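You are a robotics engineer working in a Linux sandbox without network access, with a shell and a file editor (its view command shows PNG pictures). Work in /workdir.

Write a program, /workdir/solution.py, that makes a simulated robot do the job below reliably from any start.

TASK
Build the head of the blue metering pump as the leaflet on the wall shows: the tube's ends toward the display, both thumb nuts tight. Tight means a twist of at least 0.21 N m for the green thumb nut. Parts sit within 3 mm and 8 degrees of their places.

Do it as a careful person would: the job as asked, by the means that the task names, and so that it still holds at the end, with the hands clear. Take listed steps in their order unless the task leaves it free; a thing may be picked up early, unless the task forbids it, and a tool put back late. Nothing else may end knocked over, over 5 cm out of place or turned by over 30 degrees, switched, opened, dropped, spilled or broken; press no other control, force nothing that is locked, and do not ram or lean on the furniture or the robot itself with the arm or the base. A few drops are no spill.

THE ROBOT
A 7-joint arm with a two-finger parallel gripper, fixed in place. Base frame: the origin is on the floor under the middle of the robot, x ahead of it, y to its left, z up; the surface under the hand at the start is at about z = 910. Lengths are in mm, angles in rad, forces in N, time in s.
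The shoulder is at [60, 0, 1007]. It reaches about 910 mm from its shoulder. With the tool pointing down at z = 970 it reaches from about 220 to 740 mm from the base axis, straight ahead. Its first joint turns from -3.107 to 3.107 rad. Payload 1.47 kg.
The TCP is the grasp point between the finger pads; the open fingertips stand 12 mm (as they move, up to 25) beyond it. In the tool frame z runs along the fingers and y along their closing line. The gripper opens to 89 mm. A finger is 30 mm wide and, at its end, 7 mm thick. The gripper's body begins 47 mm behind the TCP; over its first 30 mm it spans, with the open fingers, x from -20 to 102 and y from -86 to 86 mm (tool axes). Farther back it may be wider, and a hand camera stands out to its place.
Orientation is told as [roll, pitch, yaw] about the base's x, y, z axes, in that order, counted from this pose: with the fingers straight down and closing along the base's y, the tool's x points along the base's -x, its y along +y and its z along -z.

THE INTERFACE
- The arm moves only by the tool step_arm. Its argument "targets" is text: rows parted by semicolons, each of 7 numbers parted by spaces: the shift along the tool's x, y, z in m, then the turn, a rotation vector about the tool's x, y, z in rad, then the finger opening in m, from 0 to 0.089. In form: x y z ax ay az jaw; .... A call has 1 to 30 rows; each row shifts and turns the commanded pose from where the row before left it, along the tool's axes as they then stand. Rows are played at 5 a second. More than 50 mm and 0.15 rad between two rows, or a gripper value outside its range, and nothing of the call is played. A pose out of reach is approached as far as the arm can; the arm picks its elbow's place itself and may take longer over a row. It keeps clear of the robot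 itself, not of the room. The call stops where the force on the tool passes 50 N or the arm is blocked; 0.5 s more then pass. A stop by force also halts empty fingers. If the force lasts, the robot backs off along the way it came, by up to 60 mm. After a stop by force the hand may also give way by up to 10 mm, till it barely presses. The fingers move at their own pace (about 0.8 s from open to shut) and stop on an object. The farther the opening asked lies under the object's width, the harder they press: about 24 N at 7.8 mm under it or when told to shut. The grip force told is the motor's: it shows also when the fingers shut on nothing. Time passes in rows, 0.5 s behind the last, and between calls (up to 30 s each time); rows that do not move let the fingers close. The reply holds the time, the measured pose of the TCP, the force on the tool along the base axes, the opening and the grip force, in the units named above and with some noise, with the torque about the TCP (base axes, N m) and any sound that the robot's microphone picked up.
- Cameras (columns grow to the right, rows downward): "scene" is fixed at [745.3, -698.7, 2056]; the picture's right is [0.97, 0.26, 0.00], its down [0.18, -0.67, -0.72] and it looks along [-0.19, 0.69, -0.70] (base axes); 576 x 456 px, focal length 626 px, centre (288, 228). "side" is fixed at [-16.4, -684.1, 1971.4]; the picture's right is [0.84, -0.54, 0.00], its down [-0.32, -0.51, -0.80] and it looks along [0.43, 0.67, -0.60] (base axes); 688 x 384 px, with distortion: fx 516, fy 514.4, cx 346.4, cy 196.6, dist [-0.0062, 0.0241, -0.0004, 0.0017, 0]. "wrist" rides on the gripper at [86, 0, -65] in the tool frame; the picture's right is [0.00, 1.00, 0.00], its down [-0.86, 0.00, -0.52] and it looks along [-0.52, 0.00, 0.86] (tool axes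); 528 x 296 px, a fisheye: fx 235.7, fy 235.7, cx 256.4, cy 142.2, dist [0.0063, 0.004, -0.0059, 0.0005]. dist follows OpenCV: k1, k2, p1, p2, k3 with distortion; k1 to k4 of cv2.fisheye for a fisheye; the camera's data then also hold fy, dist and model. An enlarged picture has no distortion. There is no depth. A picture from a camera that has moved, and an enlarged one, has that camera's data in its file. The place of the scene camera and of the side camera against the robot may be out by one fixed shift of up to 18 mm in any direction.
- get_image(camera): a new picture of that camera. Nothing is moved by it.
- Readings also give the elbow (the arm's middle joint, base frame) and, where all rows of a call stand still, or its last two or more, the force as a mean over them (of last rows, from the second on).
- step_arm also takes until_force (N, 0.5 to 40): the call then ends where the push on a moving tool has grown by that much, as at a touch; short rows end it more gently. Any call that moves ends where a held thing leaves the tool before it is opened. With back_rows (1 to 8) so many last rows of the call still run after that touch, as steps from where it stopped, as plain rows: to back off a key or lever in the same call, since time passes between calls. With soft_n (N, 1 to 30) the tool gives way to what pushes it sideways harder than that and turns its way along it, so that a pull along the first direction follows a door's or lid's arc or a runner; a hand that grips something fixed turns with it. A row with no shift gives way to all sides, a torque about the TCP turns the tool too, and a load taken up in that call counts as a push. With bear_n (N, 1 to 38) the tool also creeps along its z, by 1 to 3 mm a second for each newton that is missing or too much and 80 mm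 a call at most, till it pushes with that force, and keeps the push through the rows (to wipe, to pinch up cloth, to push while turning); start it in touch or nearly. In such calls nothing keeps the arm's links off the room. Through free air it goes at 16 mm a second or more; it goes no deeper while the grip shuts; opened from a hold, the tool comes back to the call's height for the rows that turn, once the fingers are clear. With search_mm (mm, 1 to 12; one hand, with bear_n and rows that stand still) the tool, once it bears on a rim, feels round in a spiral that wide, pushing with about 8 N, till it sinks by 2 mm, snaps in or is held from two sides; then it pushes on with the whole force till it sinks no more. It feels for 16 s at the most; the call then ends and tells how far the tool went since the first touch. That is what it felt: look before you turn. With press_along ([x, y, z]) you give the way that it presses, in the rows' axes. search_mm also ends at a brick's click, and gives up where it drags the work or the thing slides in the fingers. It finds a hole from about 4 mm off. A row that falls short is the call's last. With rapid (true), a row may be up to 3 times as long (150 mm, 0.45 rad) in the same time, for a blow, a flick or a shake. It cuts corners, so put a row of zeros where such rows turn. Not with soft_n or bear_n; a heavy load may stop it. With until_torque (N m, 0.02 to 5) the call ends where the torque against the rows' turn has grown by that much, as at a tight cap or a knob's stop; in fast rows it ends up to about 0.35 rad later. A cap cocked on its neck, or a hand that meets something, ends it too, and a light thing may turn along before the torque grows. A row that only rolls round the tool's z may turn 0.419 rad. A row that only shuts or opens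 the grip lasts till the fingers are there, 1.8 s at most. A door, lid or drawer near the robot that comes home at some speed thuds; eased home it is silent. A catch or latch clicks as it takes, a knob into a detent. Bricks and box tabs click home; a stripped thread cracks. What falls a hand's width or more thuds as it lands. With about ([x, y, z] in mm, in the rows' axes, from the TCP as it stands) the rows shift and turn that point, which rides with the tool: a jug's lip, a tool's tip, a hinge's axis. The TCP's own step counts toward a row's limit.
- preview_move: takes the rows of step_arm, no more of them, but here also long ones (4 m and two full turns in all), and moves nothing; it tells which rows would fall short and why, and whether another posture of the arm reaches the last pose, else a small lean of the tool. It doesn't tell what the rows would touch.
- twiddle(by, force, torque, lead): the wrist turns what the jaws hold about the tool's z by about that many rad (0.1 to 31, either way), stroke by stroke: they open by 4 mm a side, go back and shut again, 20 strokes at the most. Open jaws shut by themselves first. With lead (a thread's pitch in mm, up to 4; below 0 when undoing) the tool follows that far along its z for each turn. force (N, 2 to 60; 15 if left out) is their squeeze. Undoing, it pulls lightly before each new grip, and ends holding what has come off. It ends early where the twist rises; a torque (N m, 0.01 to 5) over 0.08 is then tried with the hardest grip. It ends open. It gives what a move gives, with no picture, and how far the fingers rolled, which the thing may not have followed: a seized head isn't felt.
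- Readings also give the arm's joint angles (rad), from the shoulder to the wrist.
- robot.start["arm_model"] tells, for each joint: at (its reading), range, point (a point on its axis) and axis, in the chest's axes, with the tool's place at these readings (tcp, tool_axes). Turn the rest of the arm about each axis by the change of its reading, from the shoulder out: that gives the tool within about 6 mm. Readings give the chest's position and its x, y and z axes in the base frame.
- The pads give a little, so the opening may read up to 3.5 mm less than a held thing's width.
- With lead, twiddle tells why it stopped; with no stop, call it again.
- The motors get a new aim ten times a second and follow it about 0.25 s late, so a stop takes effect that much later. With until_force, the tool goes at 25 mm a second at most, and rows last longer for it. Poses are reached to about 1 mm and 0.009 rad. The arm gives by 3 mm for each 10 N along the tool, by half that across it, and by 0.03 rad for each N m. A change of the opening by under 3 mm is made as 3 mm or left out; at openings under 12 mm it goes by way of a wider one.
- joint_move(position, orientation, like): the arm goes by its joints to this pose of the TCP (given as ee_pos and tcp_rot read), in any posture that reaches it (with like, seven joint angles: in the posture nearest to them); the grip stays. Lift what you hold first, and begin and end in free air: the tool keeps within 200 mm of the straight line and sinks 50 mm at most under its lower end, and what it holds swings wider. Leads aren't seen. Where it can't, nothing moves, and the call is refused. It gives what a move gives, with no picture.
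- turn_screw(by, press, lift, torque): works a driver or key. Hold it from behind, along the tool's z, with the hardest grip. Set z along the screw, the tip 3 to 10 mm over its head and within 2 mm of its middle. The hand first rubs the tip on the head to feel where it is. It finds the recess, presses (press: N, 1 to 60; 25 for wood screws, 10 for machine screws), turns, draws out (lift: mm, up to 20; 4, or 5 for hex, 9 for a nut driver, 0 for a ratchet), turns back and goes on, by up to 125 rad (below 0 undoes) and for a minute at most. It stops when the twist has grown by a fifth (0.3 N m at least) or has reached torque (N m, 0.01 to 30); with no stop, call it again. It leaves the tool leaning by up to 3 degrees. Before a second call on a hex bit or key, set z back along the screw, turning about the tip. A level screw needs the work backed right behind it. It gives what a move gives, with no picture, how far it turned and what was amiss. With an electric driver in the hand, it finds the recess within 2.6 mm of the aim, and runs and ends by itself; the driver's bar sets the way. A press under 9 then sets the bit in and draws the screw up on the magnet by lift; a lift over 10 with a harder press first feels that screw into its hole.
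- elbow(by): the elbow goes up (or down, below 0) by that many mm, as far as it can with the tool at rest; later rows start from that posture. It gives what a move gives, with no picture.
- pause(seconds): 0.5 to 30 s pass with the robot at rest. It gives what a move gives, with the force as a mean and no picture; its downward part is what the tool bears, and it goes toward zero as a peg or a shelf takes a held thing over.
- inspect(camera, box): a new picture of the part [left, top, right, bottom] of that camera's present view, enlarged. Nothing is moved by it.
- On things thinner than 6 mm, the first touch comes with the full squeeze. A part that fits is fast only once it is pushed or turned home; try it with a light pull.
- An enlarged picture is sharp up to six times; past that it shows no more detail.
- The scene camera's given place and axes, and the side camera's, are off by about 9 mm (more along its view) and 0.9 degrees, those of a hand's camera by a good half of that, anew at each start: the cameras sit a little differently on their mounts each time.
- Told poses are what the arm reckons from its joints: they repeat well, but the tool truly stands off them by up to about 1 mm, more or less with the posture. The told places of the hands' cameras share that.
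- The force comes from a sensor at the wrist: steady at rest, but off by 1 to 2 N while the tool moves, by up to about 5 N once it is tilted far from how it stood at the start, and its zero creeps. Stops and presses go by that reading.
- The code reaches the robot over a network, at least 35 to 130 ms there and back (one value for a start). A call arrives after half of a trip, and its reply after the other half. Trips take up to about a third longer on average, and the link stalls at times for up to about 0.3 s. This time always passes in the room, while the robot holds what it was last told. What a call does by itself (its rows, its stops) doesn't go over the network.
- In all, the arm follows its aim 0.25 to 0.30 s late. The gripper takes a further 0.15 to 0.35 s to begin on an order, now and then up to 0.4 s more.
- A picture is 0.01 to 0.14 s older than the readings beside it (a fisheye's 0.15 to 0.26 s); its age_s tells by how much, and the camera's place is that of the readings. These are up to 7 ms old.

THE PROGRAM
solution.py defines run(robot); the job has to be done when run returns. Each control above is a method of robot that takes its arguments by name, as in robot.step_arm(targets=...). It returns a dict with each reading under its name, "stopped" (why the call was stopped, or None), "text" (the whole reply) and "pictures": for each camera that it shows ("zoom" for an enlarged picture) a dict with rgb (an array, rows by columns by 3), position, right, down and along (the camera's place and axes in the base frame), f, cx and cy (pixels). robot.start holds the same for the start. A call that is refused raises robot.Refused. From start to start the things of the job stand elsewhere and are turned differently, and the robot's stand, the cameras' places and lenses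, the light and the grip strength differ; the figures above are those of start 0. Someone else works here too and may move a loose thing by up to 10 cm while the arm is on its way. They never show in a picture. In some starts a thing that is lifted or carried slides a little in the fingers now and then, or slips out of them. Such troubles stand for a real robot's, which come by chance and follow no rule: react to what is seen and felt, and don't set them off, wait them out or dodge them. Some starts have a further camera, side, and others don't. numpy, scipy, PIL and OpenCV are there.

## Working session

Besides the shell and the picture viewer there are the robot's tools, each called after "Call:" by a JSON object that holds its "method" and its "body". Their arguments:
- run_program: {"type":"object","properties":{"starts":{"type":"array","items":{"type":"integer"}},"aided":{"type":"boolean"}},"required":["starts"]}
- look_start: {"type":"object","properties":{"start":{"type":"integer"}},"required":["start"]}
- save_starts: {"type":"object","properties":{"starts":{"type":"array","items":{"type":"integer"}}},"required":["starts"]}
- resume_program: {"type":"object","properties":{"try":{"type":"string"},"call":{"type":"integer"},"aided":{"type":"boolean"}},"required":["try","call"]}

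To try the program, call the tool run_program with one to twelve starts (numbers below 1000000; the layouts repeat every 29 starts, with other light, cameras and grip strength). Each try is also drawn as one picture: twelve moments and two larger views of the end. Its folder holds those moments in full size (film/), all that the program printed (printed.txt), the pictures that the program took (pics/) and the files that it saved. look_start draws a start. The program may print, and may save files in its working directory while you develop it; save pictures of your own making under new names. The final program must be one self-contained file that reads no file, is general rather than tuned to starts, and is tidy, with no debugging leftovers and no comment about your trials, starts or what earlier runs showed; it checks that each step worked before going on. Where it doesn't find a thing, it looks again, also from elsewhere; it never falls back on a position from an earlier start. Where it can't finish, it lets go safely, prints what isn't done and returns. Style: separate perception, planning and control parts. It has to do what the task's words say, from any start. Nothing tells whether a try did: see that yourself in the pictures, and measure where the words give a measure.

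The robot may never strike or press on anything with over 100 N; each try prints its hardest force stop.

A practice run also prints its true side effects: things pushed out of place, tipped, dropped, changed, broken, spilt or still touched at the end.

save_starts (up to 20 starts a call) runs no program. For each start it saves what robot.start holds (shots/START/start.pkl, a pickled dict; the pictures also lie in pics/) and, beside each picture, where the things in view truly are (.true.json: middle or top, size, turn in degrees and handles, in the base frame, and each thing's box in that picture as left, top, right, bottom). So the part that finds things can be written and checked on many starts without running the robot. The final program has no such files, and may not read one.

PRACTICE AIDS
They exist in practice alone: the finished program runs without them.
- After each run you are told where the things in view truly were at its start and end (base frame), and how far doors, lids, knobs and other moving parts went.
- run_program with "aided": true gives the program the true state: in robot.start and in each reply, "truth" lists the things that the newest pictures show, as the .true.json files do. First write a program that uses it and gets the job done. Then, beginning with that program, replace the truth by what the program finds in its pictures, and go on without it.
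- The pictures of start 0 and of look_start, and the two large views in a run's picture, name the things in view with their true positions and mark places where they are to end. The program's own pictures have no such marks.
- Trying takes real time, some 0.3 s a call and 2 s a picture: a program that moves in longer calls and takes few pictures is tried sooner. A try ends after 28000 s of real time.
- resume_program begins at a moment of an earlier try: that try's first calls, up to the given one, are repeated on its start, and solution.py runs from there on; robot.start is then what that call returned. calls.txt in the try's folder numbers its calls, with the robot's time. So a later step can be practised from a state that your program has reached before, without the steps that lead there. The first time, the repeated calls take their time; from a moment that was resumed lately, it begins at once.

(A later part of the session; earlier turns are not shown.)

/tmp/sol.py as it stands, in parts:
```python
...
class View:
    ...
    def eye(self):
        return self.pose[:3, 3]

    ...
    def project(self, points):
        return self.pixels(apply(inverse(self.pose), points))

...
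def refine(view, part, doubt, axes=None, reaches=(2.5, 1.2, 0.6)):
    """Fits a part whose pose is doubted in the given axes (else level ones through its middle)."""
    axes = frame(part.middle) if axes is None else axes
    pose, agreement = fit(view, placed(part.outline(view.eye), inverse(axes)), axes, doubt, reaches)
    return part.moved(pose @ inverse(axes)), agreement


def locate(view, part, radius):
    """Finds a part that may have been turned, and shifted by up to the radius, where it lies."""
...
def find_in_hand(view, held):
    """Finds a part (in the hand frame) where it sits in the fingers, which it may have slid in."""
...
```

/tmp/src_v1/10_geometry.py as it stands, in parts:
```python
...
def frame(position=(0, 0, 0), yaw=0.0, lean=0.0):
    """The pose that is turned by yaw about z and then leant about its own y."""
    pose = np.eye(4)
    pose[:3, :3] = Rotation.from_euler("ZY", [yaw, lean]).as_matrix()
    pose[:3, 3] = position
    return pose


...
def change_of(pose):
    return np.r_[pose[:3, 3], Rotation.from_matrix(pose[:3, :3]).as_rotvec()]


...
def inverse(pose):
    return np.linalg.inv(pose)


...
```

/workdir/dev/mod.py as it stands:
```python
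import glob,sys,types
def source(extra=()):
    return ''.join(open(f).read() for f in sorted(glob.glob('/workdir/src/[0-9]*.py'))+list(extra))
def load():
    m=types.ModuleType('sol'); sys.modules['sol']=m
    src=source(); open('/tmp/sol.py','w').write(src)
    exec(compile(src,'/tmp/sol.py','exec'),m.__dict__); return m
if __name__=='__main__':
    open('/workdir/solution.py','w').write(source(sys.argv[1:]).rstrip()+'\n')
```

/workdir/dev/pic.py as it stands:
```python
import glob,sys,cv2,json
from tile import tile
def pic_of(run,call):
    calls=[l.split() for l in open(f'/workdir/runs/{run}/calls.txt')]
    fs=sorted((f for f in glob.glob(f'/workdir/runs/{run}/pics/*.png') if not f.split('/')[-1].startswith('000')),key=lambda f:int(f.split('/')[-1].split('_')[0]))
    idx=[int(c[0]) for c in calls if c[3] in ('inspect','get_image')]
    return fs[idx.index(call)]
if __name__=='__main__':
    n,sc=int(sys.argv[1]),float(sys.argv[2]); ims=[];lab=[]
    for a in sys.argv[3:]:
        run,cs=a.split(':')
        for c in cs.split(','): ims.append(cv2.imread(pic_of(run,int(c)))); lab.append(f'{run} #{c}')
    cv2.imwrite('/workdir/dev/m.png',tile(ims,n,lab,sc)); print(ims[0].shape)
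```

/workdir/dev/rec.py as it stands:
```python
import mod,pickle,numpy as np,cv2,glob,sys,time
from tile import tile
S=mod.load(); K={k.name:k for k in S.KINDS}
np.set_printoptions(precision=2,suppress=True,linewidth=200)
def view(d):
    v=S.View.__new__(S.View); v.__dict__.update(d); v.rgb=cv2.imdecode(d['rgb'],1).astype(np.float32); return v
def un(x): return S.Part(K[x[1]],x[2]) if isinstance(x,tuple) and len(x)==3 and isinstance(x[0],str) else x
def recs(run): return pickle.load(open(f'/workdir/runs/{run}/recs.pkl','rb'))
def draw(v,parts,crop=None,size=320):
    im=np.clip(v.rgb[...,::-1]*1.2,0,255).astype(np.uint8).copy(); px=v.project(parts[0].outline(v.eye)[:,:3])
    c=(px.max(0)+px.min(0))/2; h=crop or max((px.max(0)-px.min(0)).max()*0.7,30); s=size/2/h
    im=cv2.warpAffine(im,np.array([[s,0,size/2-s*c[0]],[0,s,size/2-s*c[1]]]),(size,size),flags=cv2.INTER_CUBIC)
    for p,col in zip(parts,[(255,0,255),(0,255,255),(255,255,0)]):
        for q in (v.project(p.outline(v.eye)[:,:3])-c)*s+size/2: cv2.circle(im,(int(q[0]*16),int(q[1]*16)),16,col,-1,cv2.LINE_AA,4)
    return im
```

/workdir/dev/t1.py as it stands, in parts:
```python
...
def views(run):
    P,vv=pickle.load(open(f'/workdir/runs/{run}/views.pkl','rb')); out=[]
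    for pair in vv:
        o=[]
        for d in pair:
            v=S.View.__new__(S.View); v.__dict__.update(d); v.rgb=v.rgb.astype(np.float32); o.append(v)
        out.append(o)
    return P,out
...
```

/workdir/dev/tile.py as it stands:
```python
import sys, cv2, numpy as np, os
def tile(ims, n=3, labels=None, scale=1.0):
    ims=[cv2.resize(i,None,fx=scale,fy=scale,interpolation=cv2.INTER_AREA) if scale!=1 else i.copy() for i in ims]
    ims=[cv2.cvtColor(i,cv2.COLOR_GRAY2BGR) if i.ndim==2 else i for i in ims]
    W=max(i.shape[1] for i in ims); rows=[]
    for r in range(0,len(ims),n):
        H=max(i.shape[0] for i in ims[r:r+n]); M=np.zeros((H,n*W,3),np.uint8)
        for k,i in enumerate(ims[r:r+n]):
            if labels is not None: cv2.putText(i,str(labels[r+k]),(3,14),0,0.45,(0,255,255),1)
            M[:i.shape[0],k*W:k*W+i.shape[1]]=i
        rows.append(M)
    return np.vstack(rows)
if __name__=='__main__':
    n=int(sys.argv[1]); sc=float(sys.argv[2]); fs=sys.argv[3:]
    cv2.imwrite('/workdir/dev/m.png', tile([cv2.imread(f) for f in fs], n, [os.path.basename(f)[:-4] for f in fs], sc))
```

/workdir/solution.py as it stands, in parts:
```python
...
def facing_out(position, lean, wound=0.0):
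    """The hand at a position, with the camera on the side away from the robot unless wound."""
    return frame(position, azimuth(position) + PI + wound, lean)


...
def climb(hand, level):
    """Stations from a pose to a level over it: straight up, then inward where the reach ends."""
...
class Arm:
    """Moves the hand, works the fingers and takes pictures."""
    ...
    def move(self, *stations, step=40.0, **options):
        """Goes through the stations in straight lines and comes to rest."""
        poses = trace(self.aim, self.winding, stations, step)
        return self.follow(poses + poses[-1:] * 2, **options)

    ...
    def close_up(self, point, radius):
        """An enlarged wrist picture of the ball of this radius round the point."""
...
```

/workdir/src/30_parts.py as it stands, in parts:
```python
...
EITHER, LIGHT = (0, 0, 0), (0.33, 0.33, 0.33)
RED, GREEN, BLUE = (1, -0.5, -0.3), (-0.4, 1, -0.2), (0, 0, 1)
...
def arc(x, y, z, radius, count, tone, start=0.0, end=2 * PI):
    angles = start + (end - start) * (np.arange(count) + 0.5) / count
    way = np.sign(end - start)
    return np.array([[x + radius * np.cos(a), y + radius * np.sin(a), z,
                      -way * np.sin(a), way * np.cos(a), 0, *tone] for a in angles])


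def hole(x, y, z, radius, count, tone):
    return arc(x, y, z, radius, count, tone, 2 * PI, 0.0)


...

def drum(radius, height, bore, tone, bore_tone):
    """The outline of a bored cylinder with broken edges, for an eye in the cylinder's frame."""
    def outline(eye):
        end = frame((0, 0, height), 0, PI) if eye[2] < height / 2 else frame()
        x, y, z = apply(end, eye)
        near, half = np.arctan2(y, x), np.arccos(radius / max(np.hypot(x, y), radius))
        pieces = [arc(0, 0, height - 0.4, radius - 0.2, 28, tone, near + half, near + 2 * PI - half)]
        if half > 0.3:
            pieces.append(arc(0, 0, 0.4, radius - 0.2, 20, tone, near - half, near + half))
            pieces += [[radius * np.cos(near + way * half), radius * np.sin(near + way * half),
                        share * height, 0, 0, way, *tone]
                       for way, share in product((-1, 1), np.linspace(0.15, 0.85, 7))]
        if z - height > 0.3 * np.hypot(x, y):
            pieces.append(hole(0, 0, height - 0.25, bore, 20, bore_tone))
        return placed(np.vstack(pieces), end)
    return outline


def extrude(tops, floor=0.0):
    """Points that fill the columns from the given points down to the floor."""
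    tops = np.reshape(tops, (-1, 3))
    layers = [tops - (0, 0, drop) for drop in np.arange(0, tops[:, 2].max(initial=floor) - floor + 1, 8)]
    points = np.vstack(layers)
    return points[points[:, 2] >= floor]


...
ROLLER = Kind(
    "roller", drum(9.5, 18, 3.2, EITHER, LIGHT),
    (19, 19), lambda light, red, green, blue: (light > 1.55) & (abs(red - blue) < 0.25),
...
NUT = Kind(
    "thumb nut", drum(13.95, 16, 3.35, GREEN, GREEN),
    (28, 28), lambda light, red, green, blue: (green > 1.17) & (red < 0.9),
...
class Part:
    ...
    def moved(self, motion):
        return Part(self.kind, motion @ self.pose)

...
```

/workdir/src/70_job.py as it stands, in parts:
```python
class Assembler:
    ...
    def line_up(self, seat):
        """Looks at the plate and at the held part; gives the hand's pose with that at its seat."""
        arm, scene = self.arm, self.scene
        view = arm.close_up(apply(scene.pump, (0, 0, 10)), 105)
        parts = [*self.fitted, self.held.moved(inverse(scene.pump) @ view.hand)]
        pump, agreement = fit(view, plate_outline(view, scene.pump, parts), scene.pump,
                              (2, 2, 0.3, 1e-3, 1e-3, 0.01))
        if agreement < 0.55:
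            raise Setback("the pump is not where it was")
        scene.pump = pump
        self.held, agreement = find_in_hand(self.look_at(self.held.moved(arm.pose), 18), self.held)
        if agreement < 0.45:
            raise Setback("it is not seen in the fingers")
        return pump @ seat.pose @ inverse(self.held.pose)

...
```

View /workdir/dev/m.png

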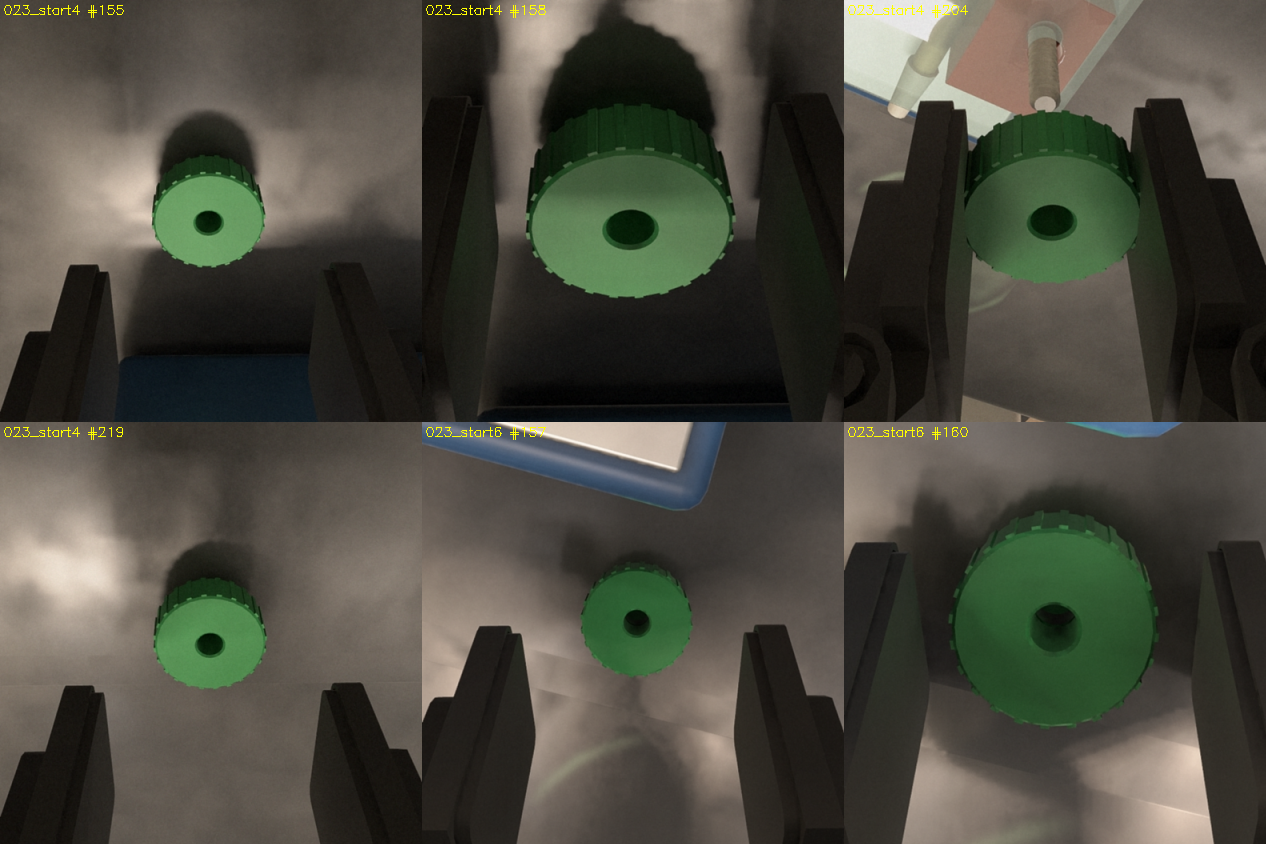

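```bash
cd /workdir; ls runs/022_start4 runs/023_start6; tail -5 runs/023_start6/printed.txt | cut -c1-600; tail -30 runs/022_start4/log.txt | cut -c1-300; cd dev; python3 pic.py 4 0.6 023_start6:183,185,187,189,191,193,195,197,199,201,203,205
```

```text
runs/022_start4:
calls.txt
film
film.png
log.txt
pics
printed.txt
solution.py

runs/023_start6:
calls.txt
film
film.png
log.txt
pics
printed.txt
recs.pkl
solution.py
states.pkl
thumb nut: it is not seen at its seat | thumb nut: it is not seen at its seat | thumb nut: none was found on the bench | thumb nut: none was found on the bench | thumb nut: none was found on the bench | thumb nut: none was found on the bench | thumb nut: none was found on the bench | thumb nut: none was found on the bench | thumb nut: none was found on the bench | Not finished: gave up on the thumb nut.
  #435 plan_transfer: hand=[362.9 -50.1 938.6 y165.0 l-0.0] wind=-0.10 head=421 room=15.0 seat=[464.7 165.8 1042.6 y-165.7 l0.0]
  #437 locate: thumb nut r30 off=[-0.46 -0.87  0.03] yaw=-0.0 agree=0.64
  #440 locate: thumb nut r8 off=[0.46 0.05 0.07] yaw=-0.0 agree=0.72
#441 t=773.5 insert  at [362.5 -51.2 938.9 y165.0 l-0.1] w=26.7
  #443 pose_in_hand: thumb nut change=[ 0.96  0.57 -0.1   0.01  0.23 -0.  ] agree=0.89
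  #443 plate change=[ 0.38  0.07 -0.  ] 0.16 n=35 agree=1.00
  #447 t=783.1 step_arm {'until_force': 4} STOP=stopped in row 3: the force on the tool changed by as much as was asked; the commanded pose now lies on the row's line, as far along as the tool got [] pos=[466.4, 166.5, 1064.6] w=26.7 F=[-0.4, -0.4, 0.6] []
  #448 t=800.3 step_arm {'bear_n': 6, 'search_mm': 4} STOP=None [] pos=[465.9, 165.4, 1064.6] w=26.7 F=[0.1, -0.8, 5.3] []
  #449 t=801.5 step_arm {'until_force': 4} STOP=stopped in row 3: the force on the tool changed by as much as was asked; the commanded pose now lies on the row's line, as far along as the tool got [] pos=[465.7, 165.4, 1064.6] w=26.7 F=[-0.3, 0.0, 0.4] []
  #450 t=818.8 step_arm {'bear_n': 6, 'search_mm': 4} STOP=None [] pos=[464.5, 165.3, 1064.3] w=26.7 F=[1.5, -1.4, 6.2] []
  #451 t=820.2 step_arm {'until_force': 4} STOP=stopped in row 4: the force on the tool changed by as much as was asked; the commanded pose now lies on the row's line, as far along as the tool got [] pos=[463.4, 165.9, 1064.3] w=26.7 F=[-0.3, 0.1, 0.1] []
  #452 t=837.4 step_arm {'bear_n': 6, 'search_mm': 4} STOP=None [] pos=[463.5, 164.1, 1064.2] w=26.7 F=[1.9, -1.3, 6.0] []
  #453 t=838.8 step_arm {'until_force': 4} STOP=stopped in row 4: the force on the tool changed by as much as was asked; the commanded pose now lies on the row's line, as far along as the tool got [] pos=[462.5, 164.6, 1064.1] w=26.7 F=[-0.1, 0.4, 0.0] []
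  #454 t=856.0 step_arm {'bear_n': 6, 'search_mm': 4} STOP=None [] pos=[462.0, 163.2, 1064.0] w=26.7 F=[1.3, -2.5, 6.4] []
thumb nut: it does not go on; looking again
#454 t=856.0 let_go  at [462.0 163.2 1064.0 y-166.0 l0.1] w=26.7
#458 t=866.6 survey  at [363.7 -50.2 1209.2 y165.1 l-0.2] w=36.3
  #494 calibrate: mount=[-3.96  1.86 -0.31 -0.04  0.05  0.6 ]
  scene: pump [465.4 218.8 976.8 y-0.7 l0.0] thumb nut[363.1 -50.4 908.8 y0.0 l0.0] 12366
#494 t=903.1 install thumb nut at [443.3 206.2 1123.1 y-42.6 l-0.0] w=88.8
  #494 plan_transfer: hand=[363.1 -50.4 938.0 y165.0 l-0.0] wind=-0.10 head=421 room=15.0 seat=[464.7 165.8 1042.0 y-165.7 l-0.0]
  #496 locate: thumb nut r30 off=[-0.64 -1.3   0.02] yaw=-0.0 agree=0.74
  #499 locate: thumb nut r8 off=[0.32 0.02 0.03] yaw=-0.0 agree=0.61
#500 t=927.2 insert  at [362.9 -51.9 937.8 y165.0 l-0.1] w=26.7
  #501 t=931.1 step_arm {} STOP=stopped in row 16: the held thing left the tool; the commanded pose is now the measured one ['heard: thud'] pos=[456.4, 148.7, 1082.0] w=18.0 F=[0.4, 0.1, 0.2] []
thumb nut: stopped in row 16: the held thing left the tool; the commanded pose is now the measured one; looking again
#501 t=931.1 let_go  at [456.4 148.7 1082.0 y-168.2 l0.2] w=18.0
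Not finished: gave up on the thumb nut.
#503 t=934.1 let_go  at [456.7 148.6 1210.3 y-168.2 l0.3] w=36.0
end t 935.4 calls 504Traceback (most recent call last):
  File "/workdir/dev/pic.py", line 12, in <module>
    for c in cs.split(','): ims.append(cv2.imread(pic_of(run,int(c)))); lab.append(f'{run} #{c}')
                                                  ~~~~~~^^^^^^^^^^^^
  File "/workdir/dev/pic.py", line 7, in pic_of
    return fs[idx.index(call)]
              ~~~~~~~~~^^^^^^
ValueError: 185 is not in list
```

View /workdir/runs/023_start6/film.png

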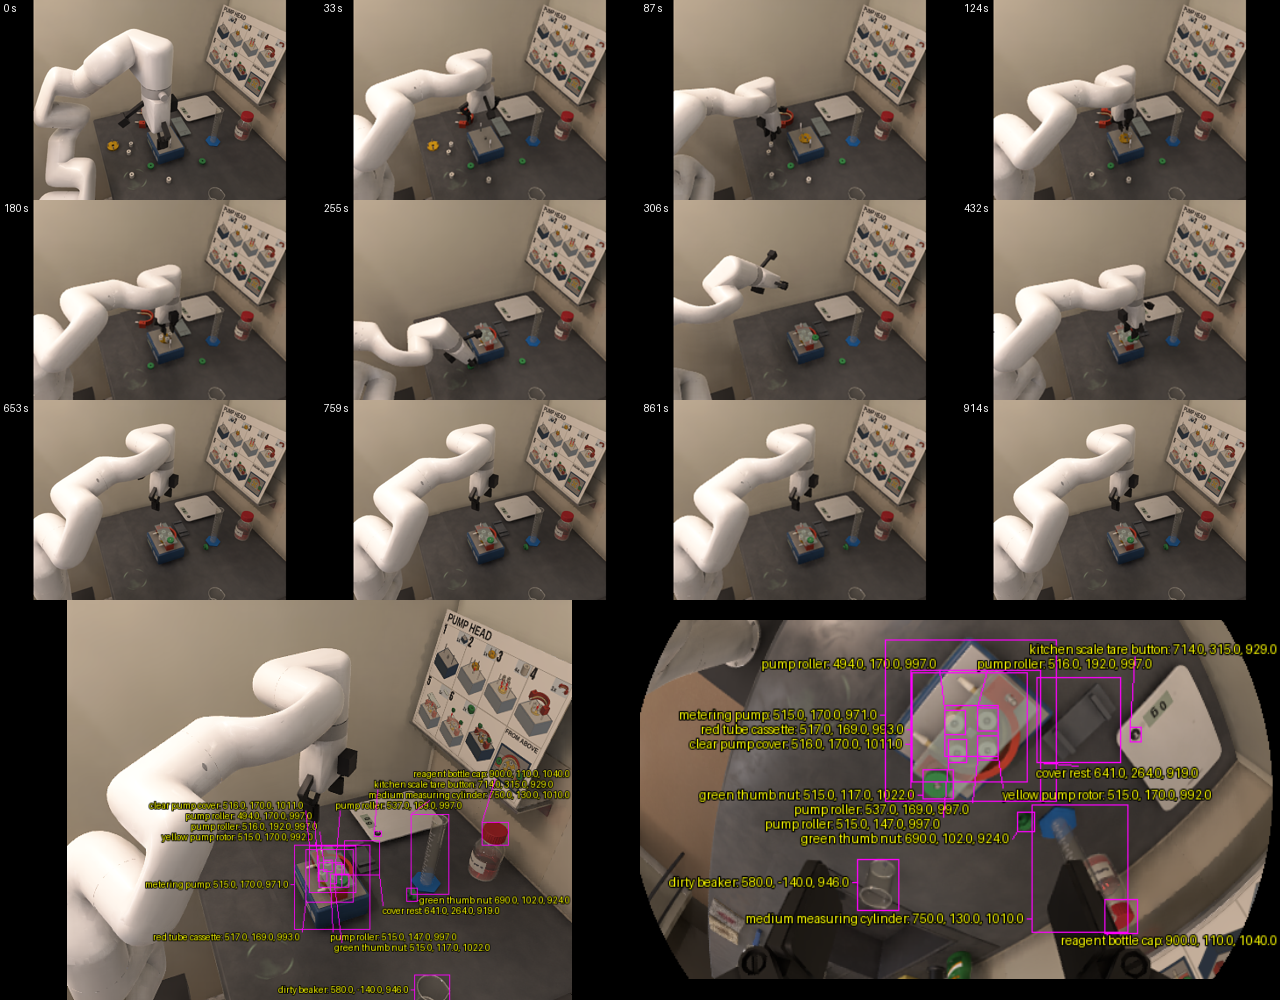

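```bash
cd /workdir; sed -n 70,82p runs/023_start6/log.txt | cut -c1-220; cat > dev/e1.py <<'E'

import pickle
def run(robot):
    arm=Arm(robot); out=[]
    arm.jaw=89
    nut=[t for t in robot.start.get('truth',[]) if 'nut' in t['name']]
    print(nut)
    p=np.array([690.,102,924])
    arm.move(*climb(arm.aim,1220))
    for pos,lean in (((520,40,1130),0.7),((560,-40,1100),0.7),((600,-60,1100),0.5),((540,160,1130),0.8),((600,20,1120),0.3)):
        arm.move(facing_out(np.array(pos,float),lean))
        v=arm.close_up(p,25); out.append(dict(v.__dict__,rgb=cv2.imencode('.png',v.rgb.astype(np.uint8))[1]))
    print([t for t in arm.reading.get('truth',[]) if 'nut' in t['name']])
    pickle.dump(out,open('views.pkl','wb'))
E
cp solution.py /tmp/sol_023.py; python3 dev/mod.py dev/e1.py
```

```text
  #168 t=270.5 step until_force=5 STOP=stopped in row 11: the force on the tool changed by as much as was ask  [501.6, 112.8, 1059.8] w=27.6 F=[1.1, -1.1, -1.8]
  #169 t=275.1 step bear_n=6 search_mm=3 STOP=stopped in row 2: it sank and bears again, or is held from two sides  [509.0, 114.0, 1058.0] w=27.6 F=[1.1, -1.1, -1.5]
  #170 t=276.5 step soft_n=1.5 STOP=None  [509.0, 114.0, 1058.0] w=27.6 F=[0.9, -1.1, -1.5]
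  #171 t=278.2 step until_force=5 STOP=stopped in row 5: the force on the tool changed by as much as was aske  [509.0, 114.0, 1058.0] w=27.6 F=[0.6, -1.0, -1.4]
  #172 t=282.4 step bear_n=6 search_mm=3 STOP=stopped in row 2: it sank and bears again, or is held from two sides  [526.5, 118.1, 1042.3] w=27.6 F=[1.0, -1.1, -1.1]
  #173 t=283.8 step soft_n=1.5 STOP=None  [526.5, 118.1, 1042.3] w=27.6 F=[0.9, -1.0, -1.3]
  #177 refine: thumb nut off=[-0.24  0.14  0.01] agree=0.10
thumb nut: it is not seen at its seat; looking again
#177 t=287.4 let_go  at [526.3 118.2 1085.5 y-165 l40]
#178 t=289.6 survey  at [526.7 118.0 1210.1 y-165 l40]
  #214 calibrate: mount=[ 2.65 -2.93  4.11  0.16  0.11  0.24]
  #214 map_bench: pump [514.4 169.6 977.6 y-0 l-0] thu[636.4 39.0 917.7 y0 l0]
#214 t=324.5 install thumb nut at [491.2 160.8 1123.3 y-51 l0]
```

Call:
{"method": "resume_program", "body": {"try": "023_start6", "call": 178, "aided": true}}

```text
start 6: the program ran to its end; ended at 301 s after 12 calls; force stops 0; side effects: none; picture: runs/024_start6/film.png
truly, at the start (base frame, mm): yellow pump rotor middle [295.0, 271.0, 924.0], turned 84.0 degrees; pump roller middle [353.0, 205.0, 919.0], turned -10.0 degrees; pump roller middle [464.0, 10.0, 919.0], turned -142.0 degrees; pump roller middle [376.0, 247.0, 919.0], turned 69.0 degrees; pump roller middle [332.0, 85.0, 919.0], turned -104.0 degrees; red tube cassette middle [494.0, 395.0, 925.0], turned -115.0 degrees; clear pump cover middle [641.0, 264.0, 931.0], turned -92.0 degrees; green thumb nut middle [637.0, 39.0, 918.0], turned 68.0 degrees; green thumb nut middle [419.0, 98.0, 918.0], turned -111.0 degrees; dirty beaker middle [580.0, -140.0, 946.0], turned -30.0 degrees; metering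 pump middle [515.0, 170.0, 971.0], turned -90.0 degrees
truly, at the end (base frame, mm): yellow pump rotor middle [515.0, 170.0, 992.0], turned 89.0 degrees; pump roller middle [516.0, 192.0, 997.0], turned 16.0 degrees; pump roller middle [494.0, 170.0, 997.0], turned -79.0 degrees; pump roller middle [537.0, 169.0, 997.0], turned 101.0 degrees; pump roller middle [515.0, 147.0, 997.0], turned -46.0 degrees; red tube cassette middle [517.0, 169.0, 993.0], turned -90.0 degrees; clear pump cover middle [516.0, 170.0, 1011.0], turned -90.0 degrees; green thumb nut middle [637.0, 39.0, 918.0], turned 68.0 degrees; green thumb nut middle [540.0, 123.0, 1022.0], turned -113.0 degrees; medium measuring cylinder middle [750.0, 130.0, 1010.0], turned -90.0 degrees; dirty beaker middle [580.0, -140.0, 946.0], turned -30.0 degrees; metering pump middle [515.0, 170.0, 971.0], turned -90.0 degrees; cover rest middle [641.0, 264.0, 919.0], turned -92.0 degrees; reagent bottle cap middle [900.0, 110.0, 1040.0], turned -98.0 degrees; red-capped buffer bottle middle [900.0, 110.0, 979.0], turned -98.0 degrees; kitchen scale tare button middle [714.0, 315.0, 929.0], slid to -0.0 (shut 0.0, open 2.0)
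truly, parts that move: kitchen scale tare button slides from 0 (shut) to 2 (open) mm: -0 at the start, -0 to -0 on the way, -0 at the end
[{'name': 'green thumb nut', 'centre': [637.0, 39.0, 918.0], 'size': [28.0, 28.0, 16.0], 'yaw': 68.0, 'tilt': 0, 'foot_top_z': [910.0, 926.0]}, {'name': 'green thumb nut', 'centre': [540.0, 123.0, 1022.0], 'size': [28.0, 28.0, 16.0], 'yaw': -113.0, 'tilt': 0, 'foot_top_z': [1014.0, 1030.0]}]
[{'name': 'green thumb nut', 'centre': [637.0, 39.0, 918.0], 'size': [28.0, 28.0, 16.0], 'yaw': 68.0, 'tilt': 0, 'foot_top_z': [910.0, 926.0]}, {'name': 'green thumb nut', 'centre': [540.0, 123.0, 1022.0], 'size': [28.0, 28.0, 16.0], 'yaw': -113.0, 'tilt': 0, 'foot_top_z': [1014.0, 1030.0]}]
```

Call:
{"method": "resume_program", "body": {"try": "023_start6", "call": 270, "aided": true}}

```text
start 6: the program ran to its end; ended at 429 s after 12 calls; force stops 0; side effects: none; picture: runs/025_start6/film.png
truly, at the start (base frame, mm): yellow pump rotor middle [295.0, 271.0, 924.0], turned 84.0 degrees; pump roller middle [353.0, 205.0, 919.0], turned -10.0 degrees; pump roller middle [464.0, 10.0, 919.0], turned -142.0 degrees; pump roller middle [376.0, 247.0, 919.0], turned 69.0 degrees; pump roller middle [332.0, 85.0, 919.0], turned -104.0 degrees; red tube cassette middle [494.0, 395.0, 925.0], turned -115.0 degrees; clear pump cover middle [641.0, 264.0, 931.0], turned -92.0 degrees; green thumb nut middle [637.0, 39.0, 918.0], turned 68.0 degrees; green thumb nut middle [419.0, 98.0, 918.0], turned -111.0 degrees; dirty beaker middle [580.0, -140.0, 946.0], turned -30.0 degrees; metering pump middle [515.0, 170.0, 971.0], turned -90.0 degrees
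truly, at the end (base frame, mm): yellow pump rotor middle [515.0, 170.0, 992.0], turned 89.0 degrees; pump roller middle [516.0, 192.0, 997.0], turned 16.0 degrees; pump roller middle [494.0, 170.0, 997.0], turned -79.0 degrees; pump roller middle [537.0, 169.0, 997.0], turned 101.0 degrees; red tube cassette middle [517.0, 169.0, 993.0], turned -90.0 degrees; clear pump cover middle [516.0, 170.0, 1011.0], turned -90.0 degrees; green thumb nut middle [515.0, 117.0, 1028.0], turned 66.0 degrees; green thumb nut middle [543.0, 123.0, 1025.0], turned -111.0 degrees; medium measuring cylinder middle [750.0, 130.0, 1010.0], turned -90.0 degrees; dirty beaker middle [580.0, -140.0, 946.0], turned -30.0 degrees; metering pump middle [515.0, 170.0, 971.0], turned -90.0 degrees; cover rest middle [641.0, 264.0, 919.0], turned -92.0 degrees; reagent bottle cap middle [900.0, 110.0, 1040.0], turned -98.0 degrees; red-capped buffer bottle middle [900.0, 110.0, 979.0], turned -98.0 degrees; kitchen scale tare button middle [714.0, 315.0, 929.0], slid to -0.0 (shut 0.0, open 2.0); leaflet middle [945.0, 285.0, 1285.0], turned -90.0 degrees
truly, parts that move: kitchen scale tare button slides from 0 (shut) to 2 (open) mm: -0 at the start, -0 to -0 on the way, -0 at the end
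[{'name': 'green thumb nut', 'centre': [515.0, 117.0, 1028.0], 'size': [28.0, 28.0, 16.0], 'yaw': 66.0, 'tilt': 0, 'foot_top_z': [1020.0, 1036.0]}, {'name': 'green thumb nut', 'centre': [543.0, 123.0, 1025.0], 'size': [28.0, 28.0, 16.0], 'yaw': -111.0, 'tilt': 28, 'foot_top_z': [1008.0, 1041.0]}]
[{'name': 'green thumb nut', 'centre': [515.0, 117.0, 1028.0], 'size': [28.0, 28.0, 16.0], 'yaw': 66.0, 'tilt': 0, 'foot_top_z': [1020.0, 1036.0]}, {'name': 'green thumb nut', 'centre': [543.0, 123.0, 1025.0], 'size': [28.0, 28.0, 16.0], 'yaw': -111.0, 'tilt': 28, 'foot_top_z': [1008.0, 1041.0]}]
```

```bash
cd /workdir/dev; cat > t14.py <<'E'
from rec import *
vs=[view(d) for d in pickle.load(open('/workdir/runs/025_start6/views.pkl','rb'))]
ims=[]
for v in vs:
    c=v.project(np.array([[690.,102,924]]))[0]; im=np.clip(v.rgb[...,::-1]*1.6,0,255).astype(np.uint8)
    h=130; s=400/2/h
    ims.append(cv2.warpAffine(im,np.array([[s,0,200-s*c[0]],[0,s,200-s*c[1]]]),(400,400),flags=cv2.INTER_CUBIC))
cv2.imwrite('m.png',tile(ims,3,['']*len(ims),1))
E
python3 t14.py
```

```text
(no output)
```

View /workdir/dev/m.png

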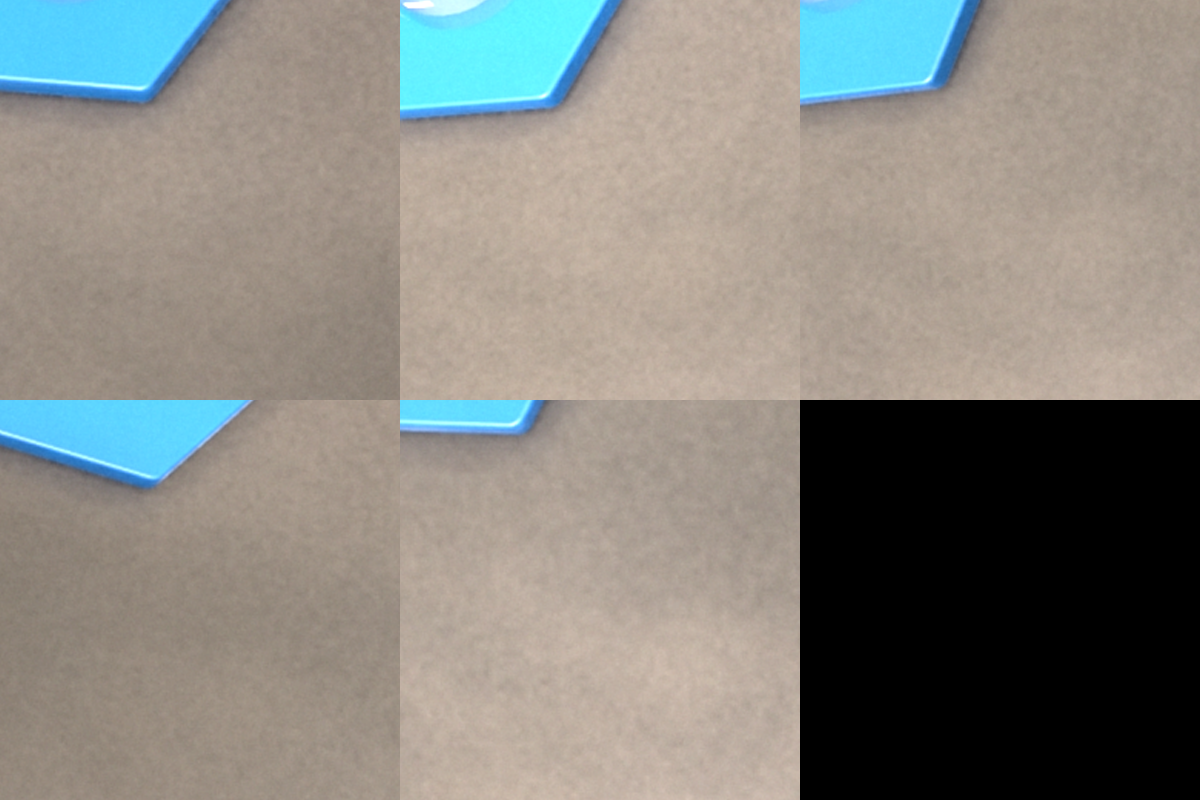

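Call:
{"method": "resume_program", "body": {"try": "023_start6", "call": 313, "aided": true}}

```text
start 6: the program ran to its end; ended at 652 s after 12 calls; force stops 0; side effects: none; picture: runs/026_start6/film.png
truly, at the start (base frame, mm): yellow pump rotor middle [295.0, 271.0, 924.0], turned 84.0 degrees; pump roller middle [353.0, 205.0, 919.0], turned -10.0 degrees; pump roller middle [464.0, 10.0, 919.0], turned -142.0 degrees; pump roller middle [376.0, 247.0, 919.0], turned 69.0 degrees; pump roller middle [332.0, 85.0, 919.0], turned -104.0 degrees; red tube cassette middle [494.0, 395.0, 925.0], turned -115.0 degrees; clear pump cover middle [641.0, 264.0, 931.0], turned -92.0 degrees; green thumb nut middle [637.0, 39.0, 918.0], turned 68.0 degrees; green thumb nut middle [419.0, 98.0, 918.0], turned -111.0 degrees; dirty beaker middle [580.0, -140.0, 946.0], turned -30.0 degrees; metering pump middle [515.0, 170.0, 971.0], turned -90.0 degrees
truly, at the end (base frame, mm): yellow pump rotor middle [515.0, 170.0, 992.0], turned 89.0 degrees; pump roller middle [516.0, 192.0, 997.0], turned 16.0 degrees; pump roller middle [494.0, 170.0, 997.0], turned -79.0 degrees; pump roller middle [537.0, 169.0, 997.0], turned 101.0 degrees; pump roller middle [515.0, 147.0, 997.0], turned -46.0 degrees; red tube cassette middle [517.0, 169.0, 993.0], turned -90.0 degrees; clear pump cover middle [516.0, 170.0, 1011.0], turned -90.0 degrees; green thumb nut middle [515.0, 117.0, 1022.0], turned 47.0 degrees; green thumb nut middle [690.0, 102.0, 924.0], turned -97.0 degrees; medium measuring cylinder middle [750.0, 130.0, 1010.0], turned -90.0 degrees; dirty beaker middle [580.0, -140.0, 946.0], turned -30.0 degrees; metering pump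 middle [515.0, 170.0, 971.0], turned -90.0 degrees; cover rest middle [641.0, 264.0, 919.0], turned -92.0 degrees; reagent bottle cap middle [900.0, 110.0, 1040.0], turned -98.0 degrees; red-capped buffer bottle middle [900.0, 110.0, 979.0], turned -98.0 degrees; kitchen scale tare button middle [714.0, 315.0, 929.0], slid to -0.0 (shut 0.0, open 2.0)
truly, parts that move: kitchen scale tare button slides from 0 (shut) to 2 (open) mm: -0 at the start, -0 to -0 on the way, -0 at the end
[{'name': 'green thumb nut', 'centre': [515.0, 117.0, 1022.0], 'size': [28.0, 28.0, 16.0], 'yaw': 47.0, 'tilt': 0, 'foot_top_z': [1014.0, 1030.0]}, {'name': 'green thumb nut', 'centre': [690.0, 102.0, 924.0], 'size': [28.0, 28.0, 16.0], 'yaw': -97.0, 'tilt': 90, 'foot_top_z': [904.0, 944.0]}]
[{'name': 'green thumb nut', 'centre': [515.0, 117.0, 1022.0], 'size': [28.0, 28.0, 16.0], 'yaw': 47.0, 'tilt': 0, 'foot_top_z': [1014.0, 1030.0]}, {'name': 'green thumb nut', 'centre': [690.0, 102.0, 924.0], 'size': [28.0, 28.0, 16.0], 'yaw': -97.0, 'tilt': 90, 'foot_top_z': [904.0, 944.0]}]
```

```bash
cd /workdir/dev; sed -i 's/025_start6/026_start6/' t14.py; python3 t14.py
```

```text
(no output)
```

View /workdir/dev/m.png

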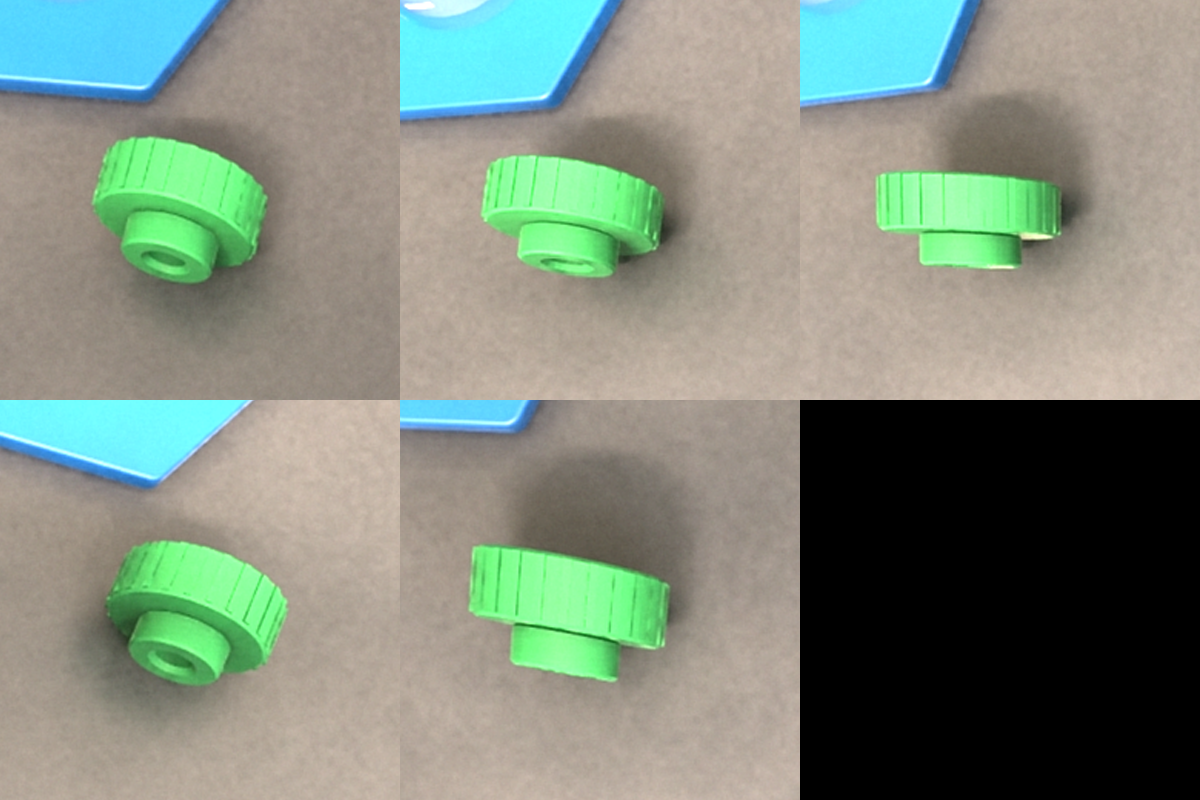

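```bash
cd /workdir; cp -r src /tmp/src_v2; python3 - <<'E'
import re
p='src/30_parts.py'; s=open(p).read()
a=s.index('def drum('); b=s.index('def extrude(')
s=s[:a]+'''def turned(drums, bore, tone, bore_tone):
    """The outline of a bored stack of drums (radius, bottom, top), for an eye in its frame."""
    def outline(eye):
        near, distance = np.arctan2(eye[1], eye[0]), np.hypot(eye[0], eye[1])
        pieces = []
        for radius, bottom, top in drums:
            pieces += [arc(0, 0, z, radius - 0.2, int(16 + 2.6 * radius), tone)
                       for z in (bottom + 0.4, top - 0.4)]
            if distance - radius > 0.15 * abs(eye[2]):
                pieces += [[radius * np.cos(a), radius * np.sin(a), z, 0, 0, 1, *tone]
                           for a in near + np.arccos(radius / distance) * np.array([-1, 1])
                           for z in np.arange(bottom + 2, top - 1, 2.0)]
        rows = np.vstack(pieces)
        for radius, bottom, top in drums:
            rows = rows[~pierces(eye, rows[:, :3], radius - 0.45, bottom + 0.5, top - 0.5)]
        height = drums[-1][2]
        leftward = np.cross(eye - rows[:, :3], rows[:, 3:6])
        inward = [0, 0, height / 2] - rows[:, :3]
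        rows[:, 3:6] *= np.sign((leftward * inward).sum(axis=1, keepdims=True))
        if eye[2] - height > 0.3 * distance:
            return np.vstack([rows, hole(0, 0, height - 0.25, bore, 20, bore_tone)])
        if -eye[2] > 0.3 * distance:
            return np.vstack([rows, arc(0, 0, 0.25, bore, 20, bore_tone)])
        return rows
    return outline


'''+s[b:]
s=s.replace('drum(9.5, 18, 3.2, EITHER, LIGHT)','turned([(9.5, 0, 18)], 3.2, EITHER, LIGHT)')
s=s.replace('drum(13.95, 16, 3.35, GREEN, GREEN)','turned([(8, 0, 6), (13.95, 6, 16)], 3.35, GREEN, GREEN)')
open(p,'w').write(s)
p='src/10_geometry.py'; s=open(p).read()
s=s.rstrip()+'''


def pierces(eye, points, radius, bottom, top):
    """Which lines of sight through the points pass through a drum about the z axis."""
    sight = points - eye + 1e-9
    ends = (np.array([bottom, top]) - eye[2]) / sight[:, 2:]
    nearest = -(sight[:, :2] @ eye[:2]) / (sight[:, :2] ** 2).sum(axis=1)
    nearest = np.clip(nearest, ends.min(axis=1), ends.max(axis=1))
    return np.linalg.norm(eye[:2] + nearest[:, None] * sight[:, :2], axis=1) < radius


'''
open(p,'w').write(s)
E
cd dev; cat > t15.py <<'E'
from rec import *
import collections
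res=collections.defaultdict(list); ims=[]; lab=[]
for k in range(1,13):
    run=f'023_start{k}'
    for n,name,vd,a,out in recs(run):
        if name=='survey': continue
        part=un(a[0])
        if part.kind not in (S.NUT,S.ROLLER): continue
        v=view(vd)
        if name=='locate': f,ag=S.locate(v,part,a[1])
        elif name=='refine': f,ag=S.refine(v,part,*a[1:])
        else: f,ag=S.find_in_hand(v,part)
        old=un(out[0])
        res[part.kind.name,name].append((ag,out[1],*(f.middle-part.middle),np.degrees(np.linalg.norm(S.change_of(S.inverse(part.pose)@f.pose)[3:])),k,n))
        if ag<0.7: ims.append(draw(v,[f.moved(v.hand) if name=='find_in_hand' else f],size=240)); lab.append(f'{k}#{n} {name[:4]} {ag:.2f}')
for key,r in res.items():
    r=np.array(r); print(key,len(r),'new',np.percentile(r[:,0],[0,10,50,90]),'old',np.percentile(r[:,1],[0,10,50,90]),'med off',np.median(r[:,2:5],0),'mad',np.median(abs(r[:,2:5]),0),'maxrot',r[:,5].max())
print(len(ims)); cv2.imwrite('m.png',tile(ims[:25],5,lab[:25],1))
E
python3 t15.py
```

```text
('roller', 'locate') 52 new [0.13 0.76 0.93 0.98] old [0.11 0.79 0.94 0.99] med off [ 0.18 -0.19  0.1 ] mad [0.35 0.31 0.1 ] maxrot 0.001411929583505731
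('roller', 'refine') 95 new [0.32 0.72 0.87 0.96] old [0.38 0.76 0.87 0.98] med off [-0.03  0.07  0.07] mad [0.23 0.25 0.08] maxrot 0.002194672574084387
('roller', 'find_in_hand') 46 new [0.55 0.6  0.66 0.77] old [0.59 0.64 0.72 0.82] med off [-0.05 -0.2   0.04] mad [0.26 0.41 0.05] maxrot 3.114320673064659
('thumb nut', 'locate') 50 new [0.57 0.65 0.69 0.72] old [0.49 0.5  0.54 0.6 ] med off [ 0.18 -0.13  0.11] mad [0.33 0.35 0.11] maxrot 0.0016894538498462282
('thumb nut', 'refine') 38 new [0.08 0.57 0.65 0.75] old [0.1  0.46 0.54 0.62] med off [ 0.14  0.18 -0.01] mad [0.19 0.2  0.04] maxrot 0.0026930691898064516
('thumb nut', 'find_in_hand') 19 new [0.58 0.58 0.66 0.73] old [0.48 0.5  0.56 0.61] med off [ 0.14 -0.11 -0.06] mad [0.27 0.2  0.06] maxrot 0.22925413038665338
114
```

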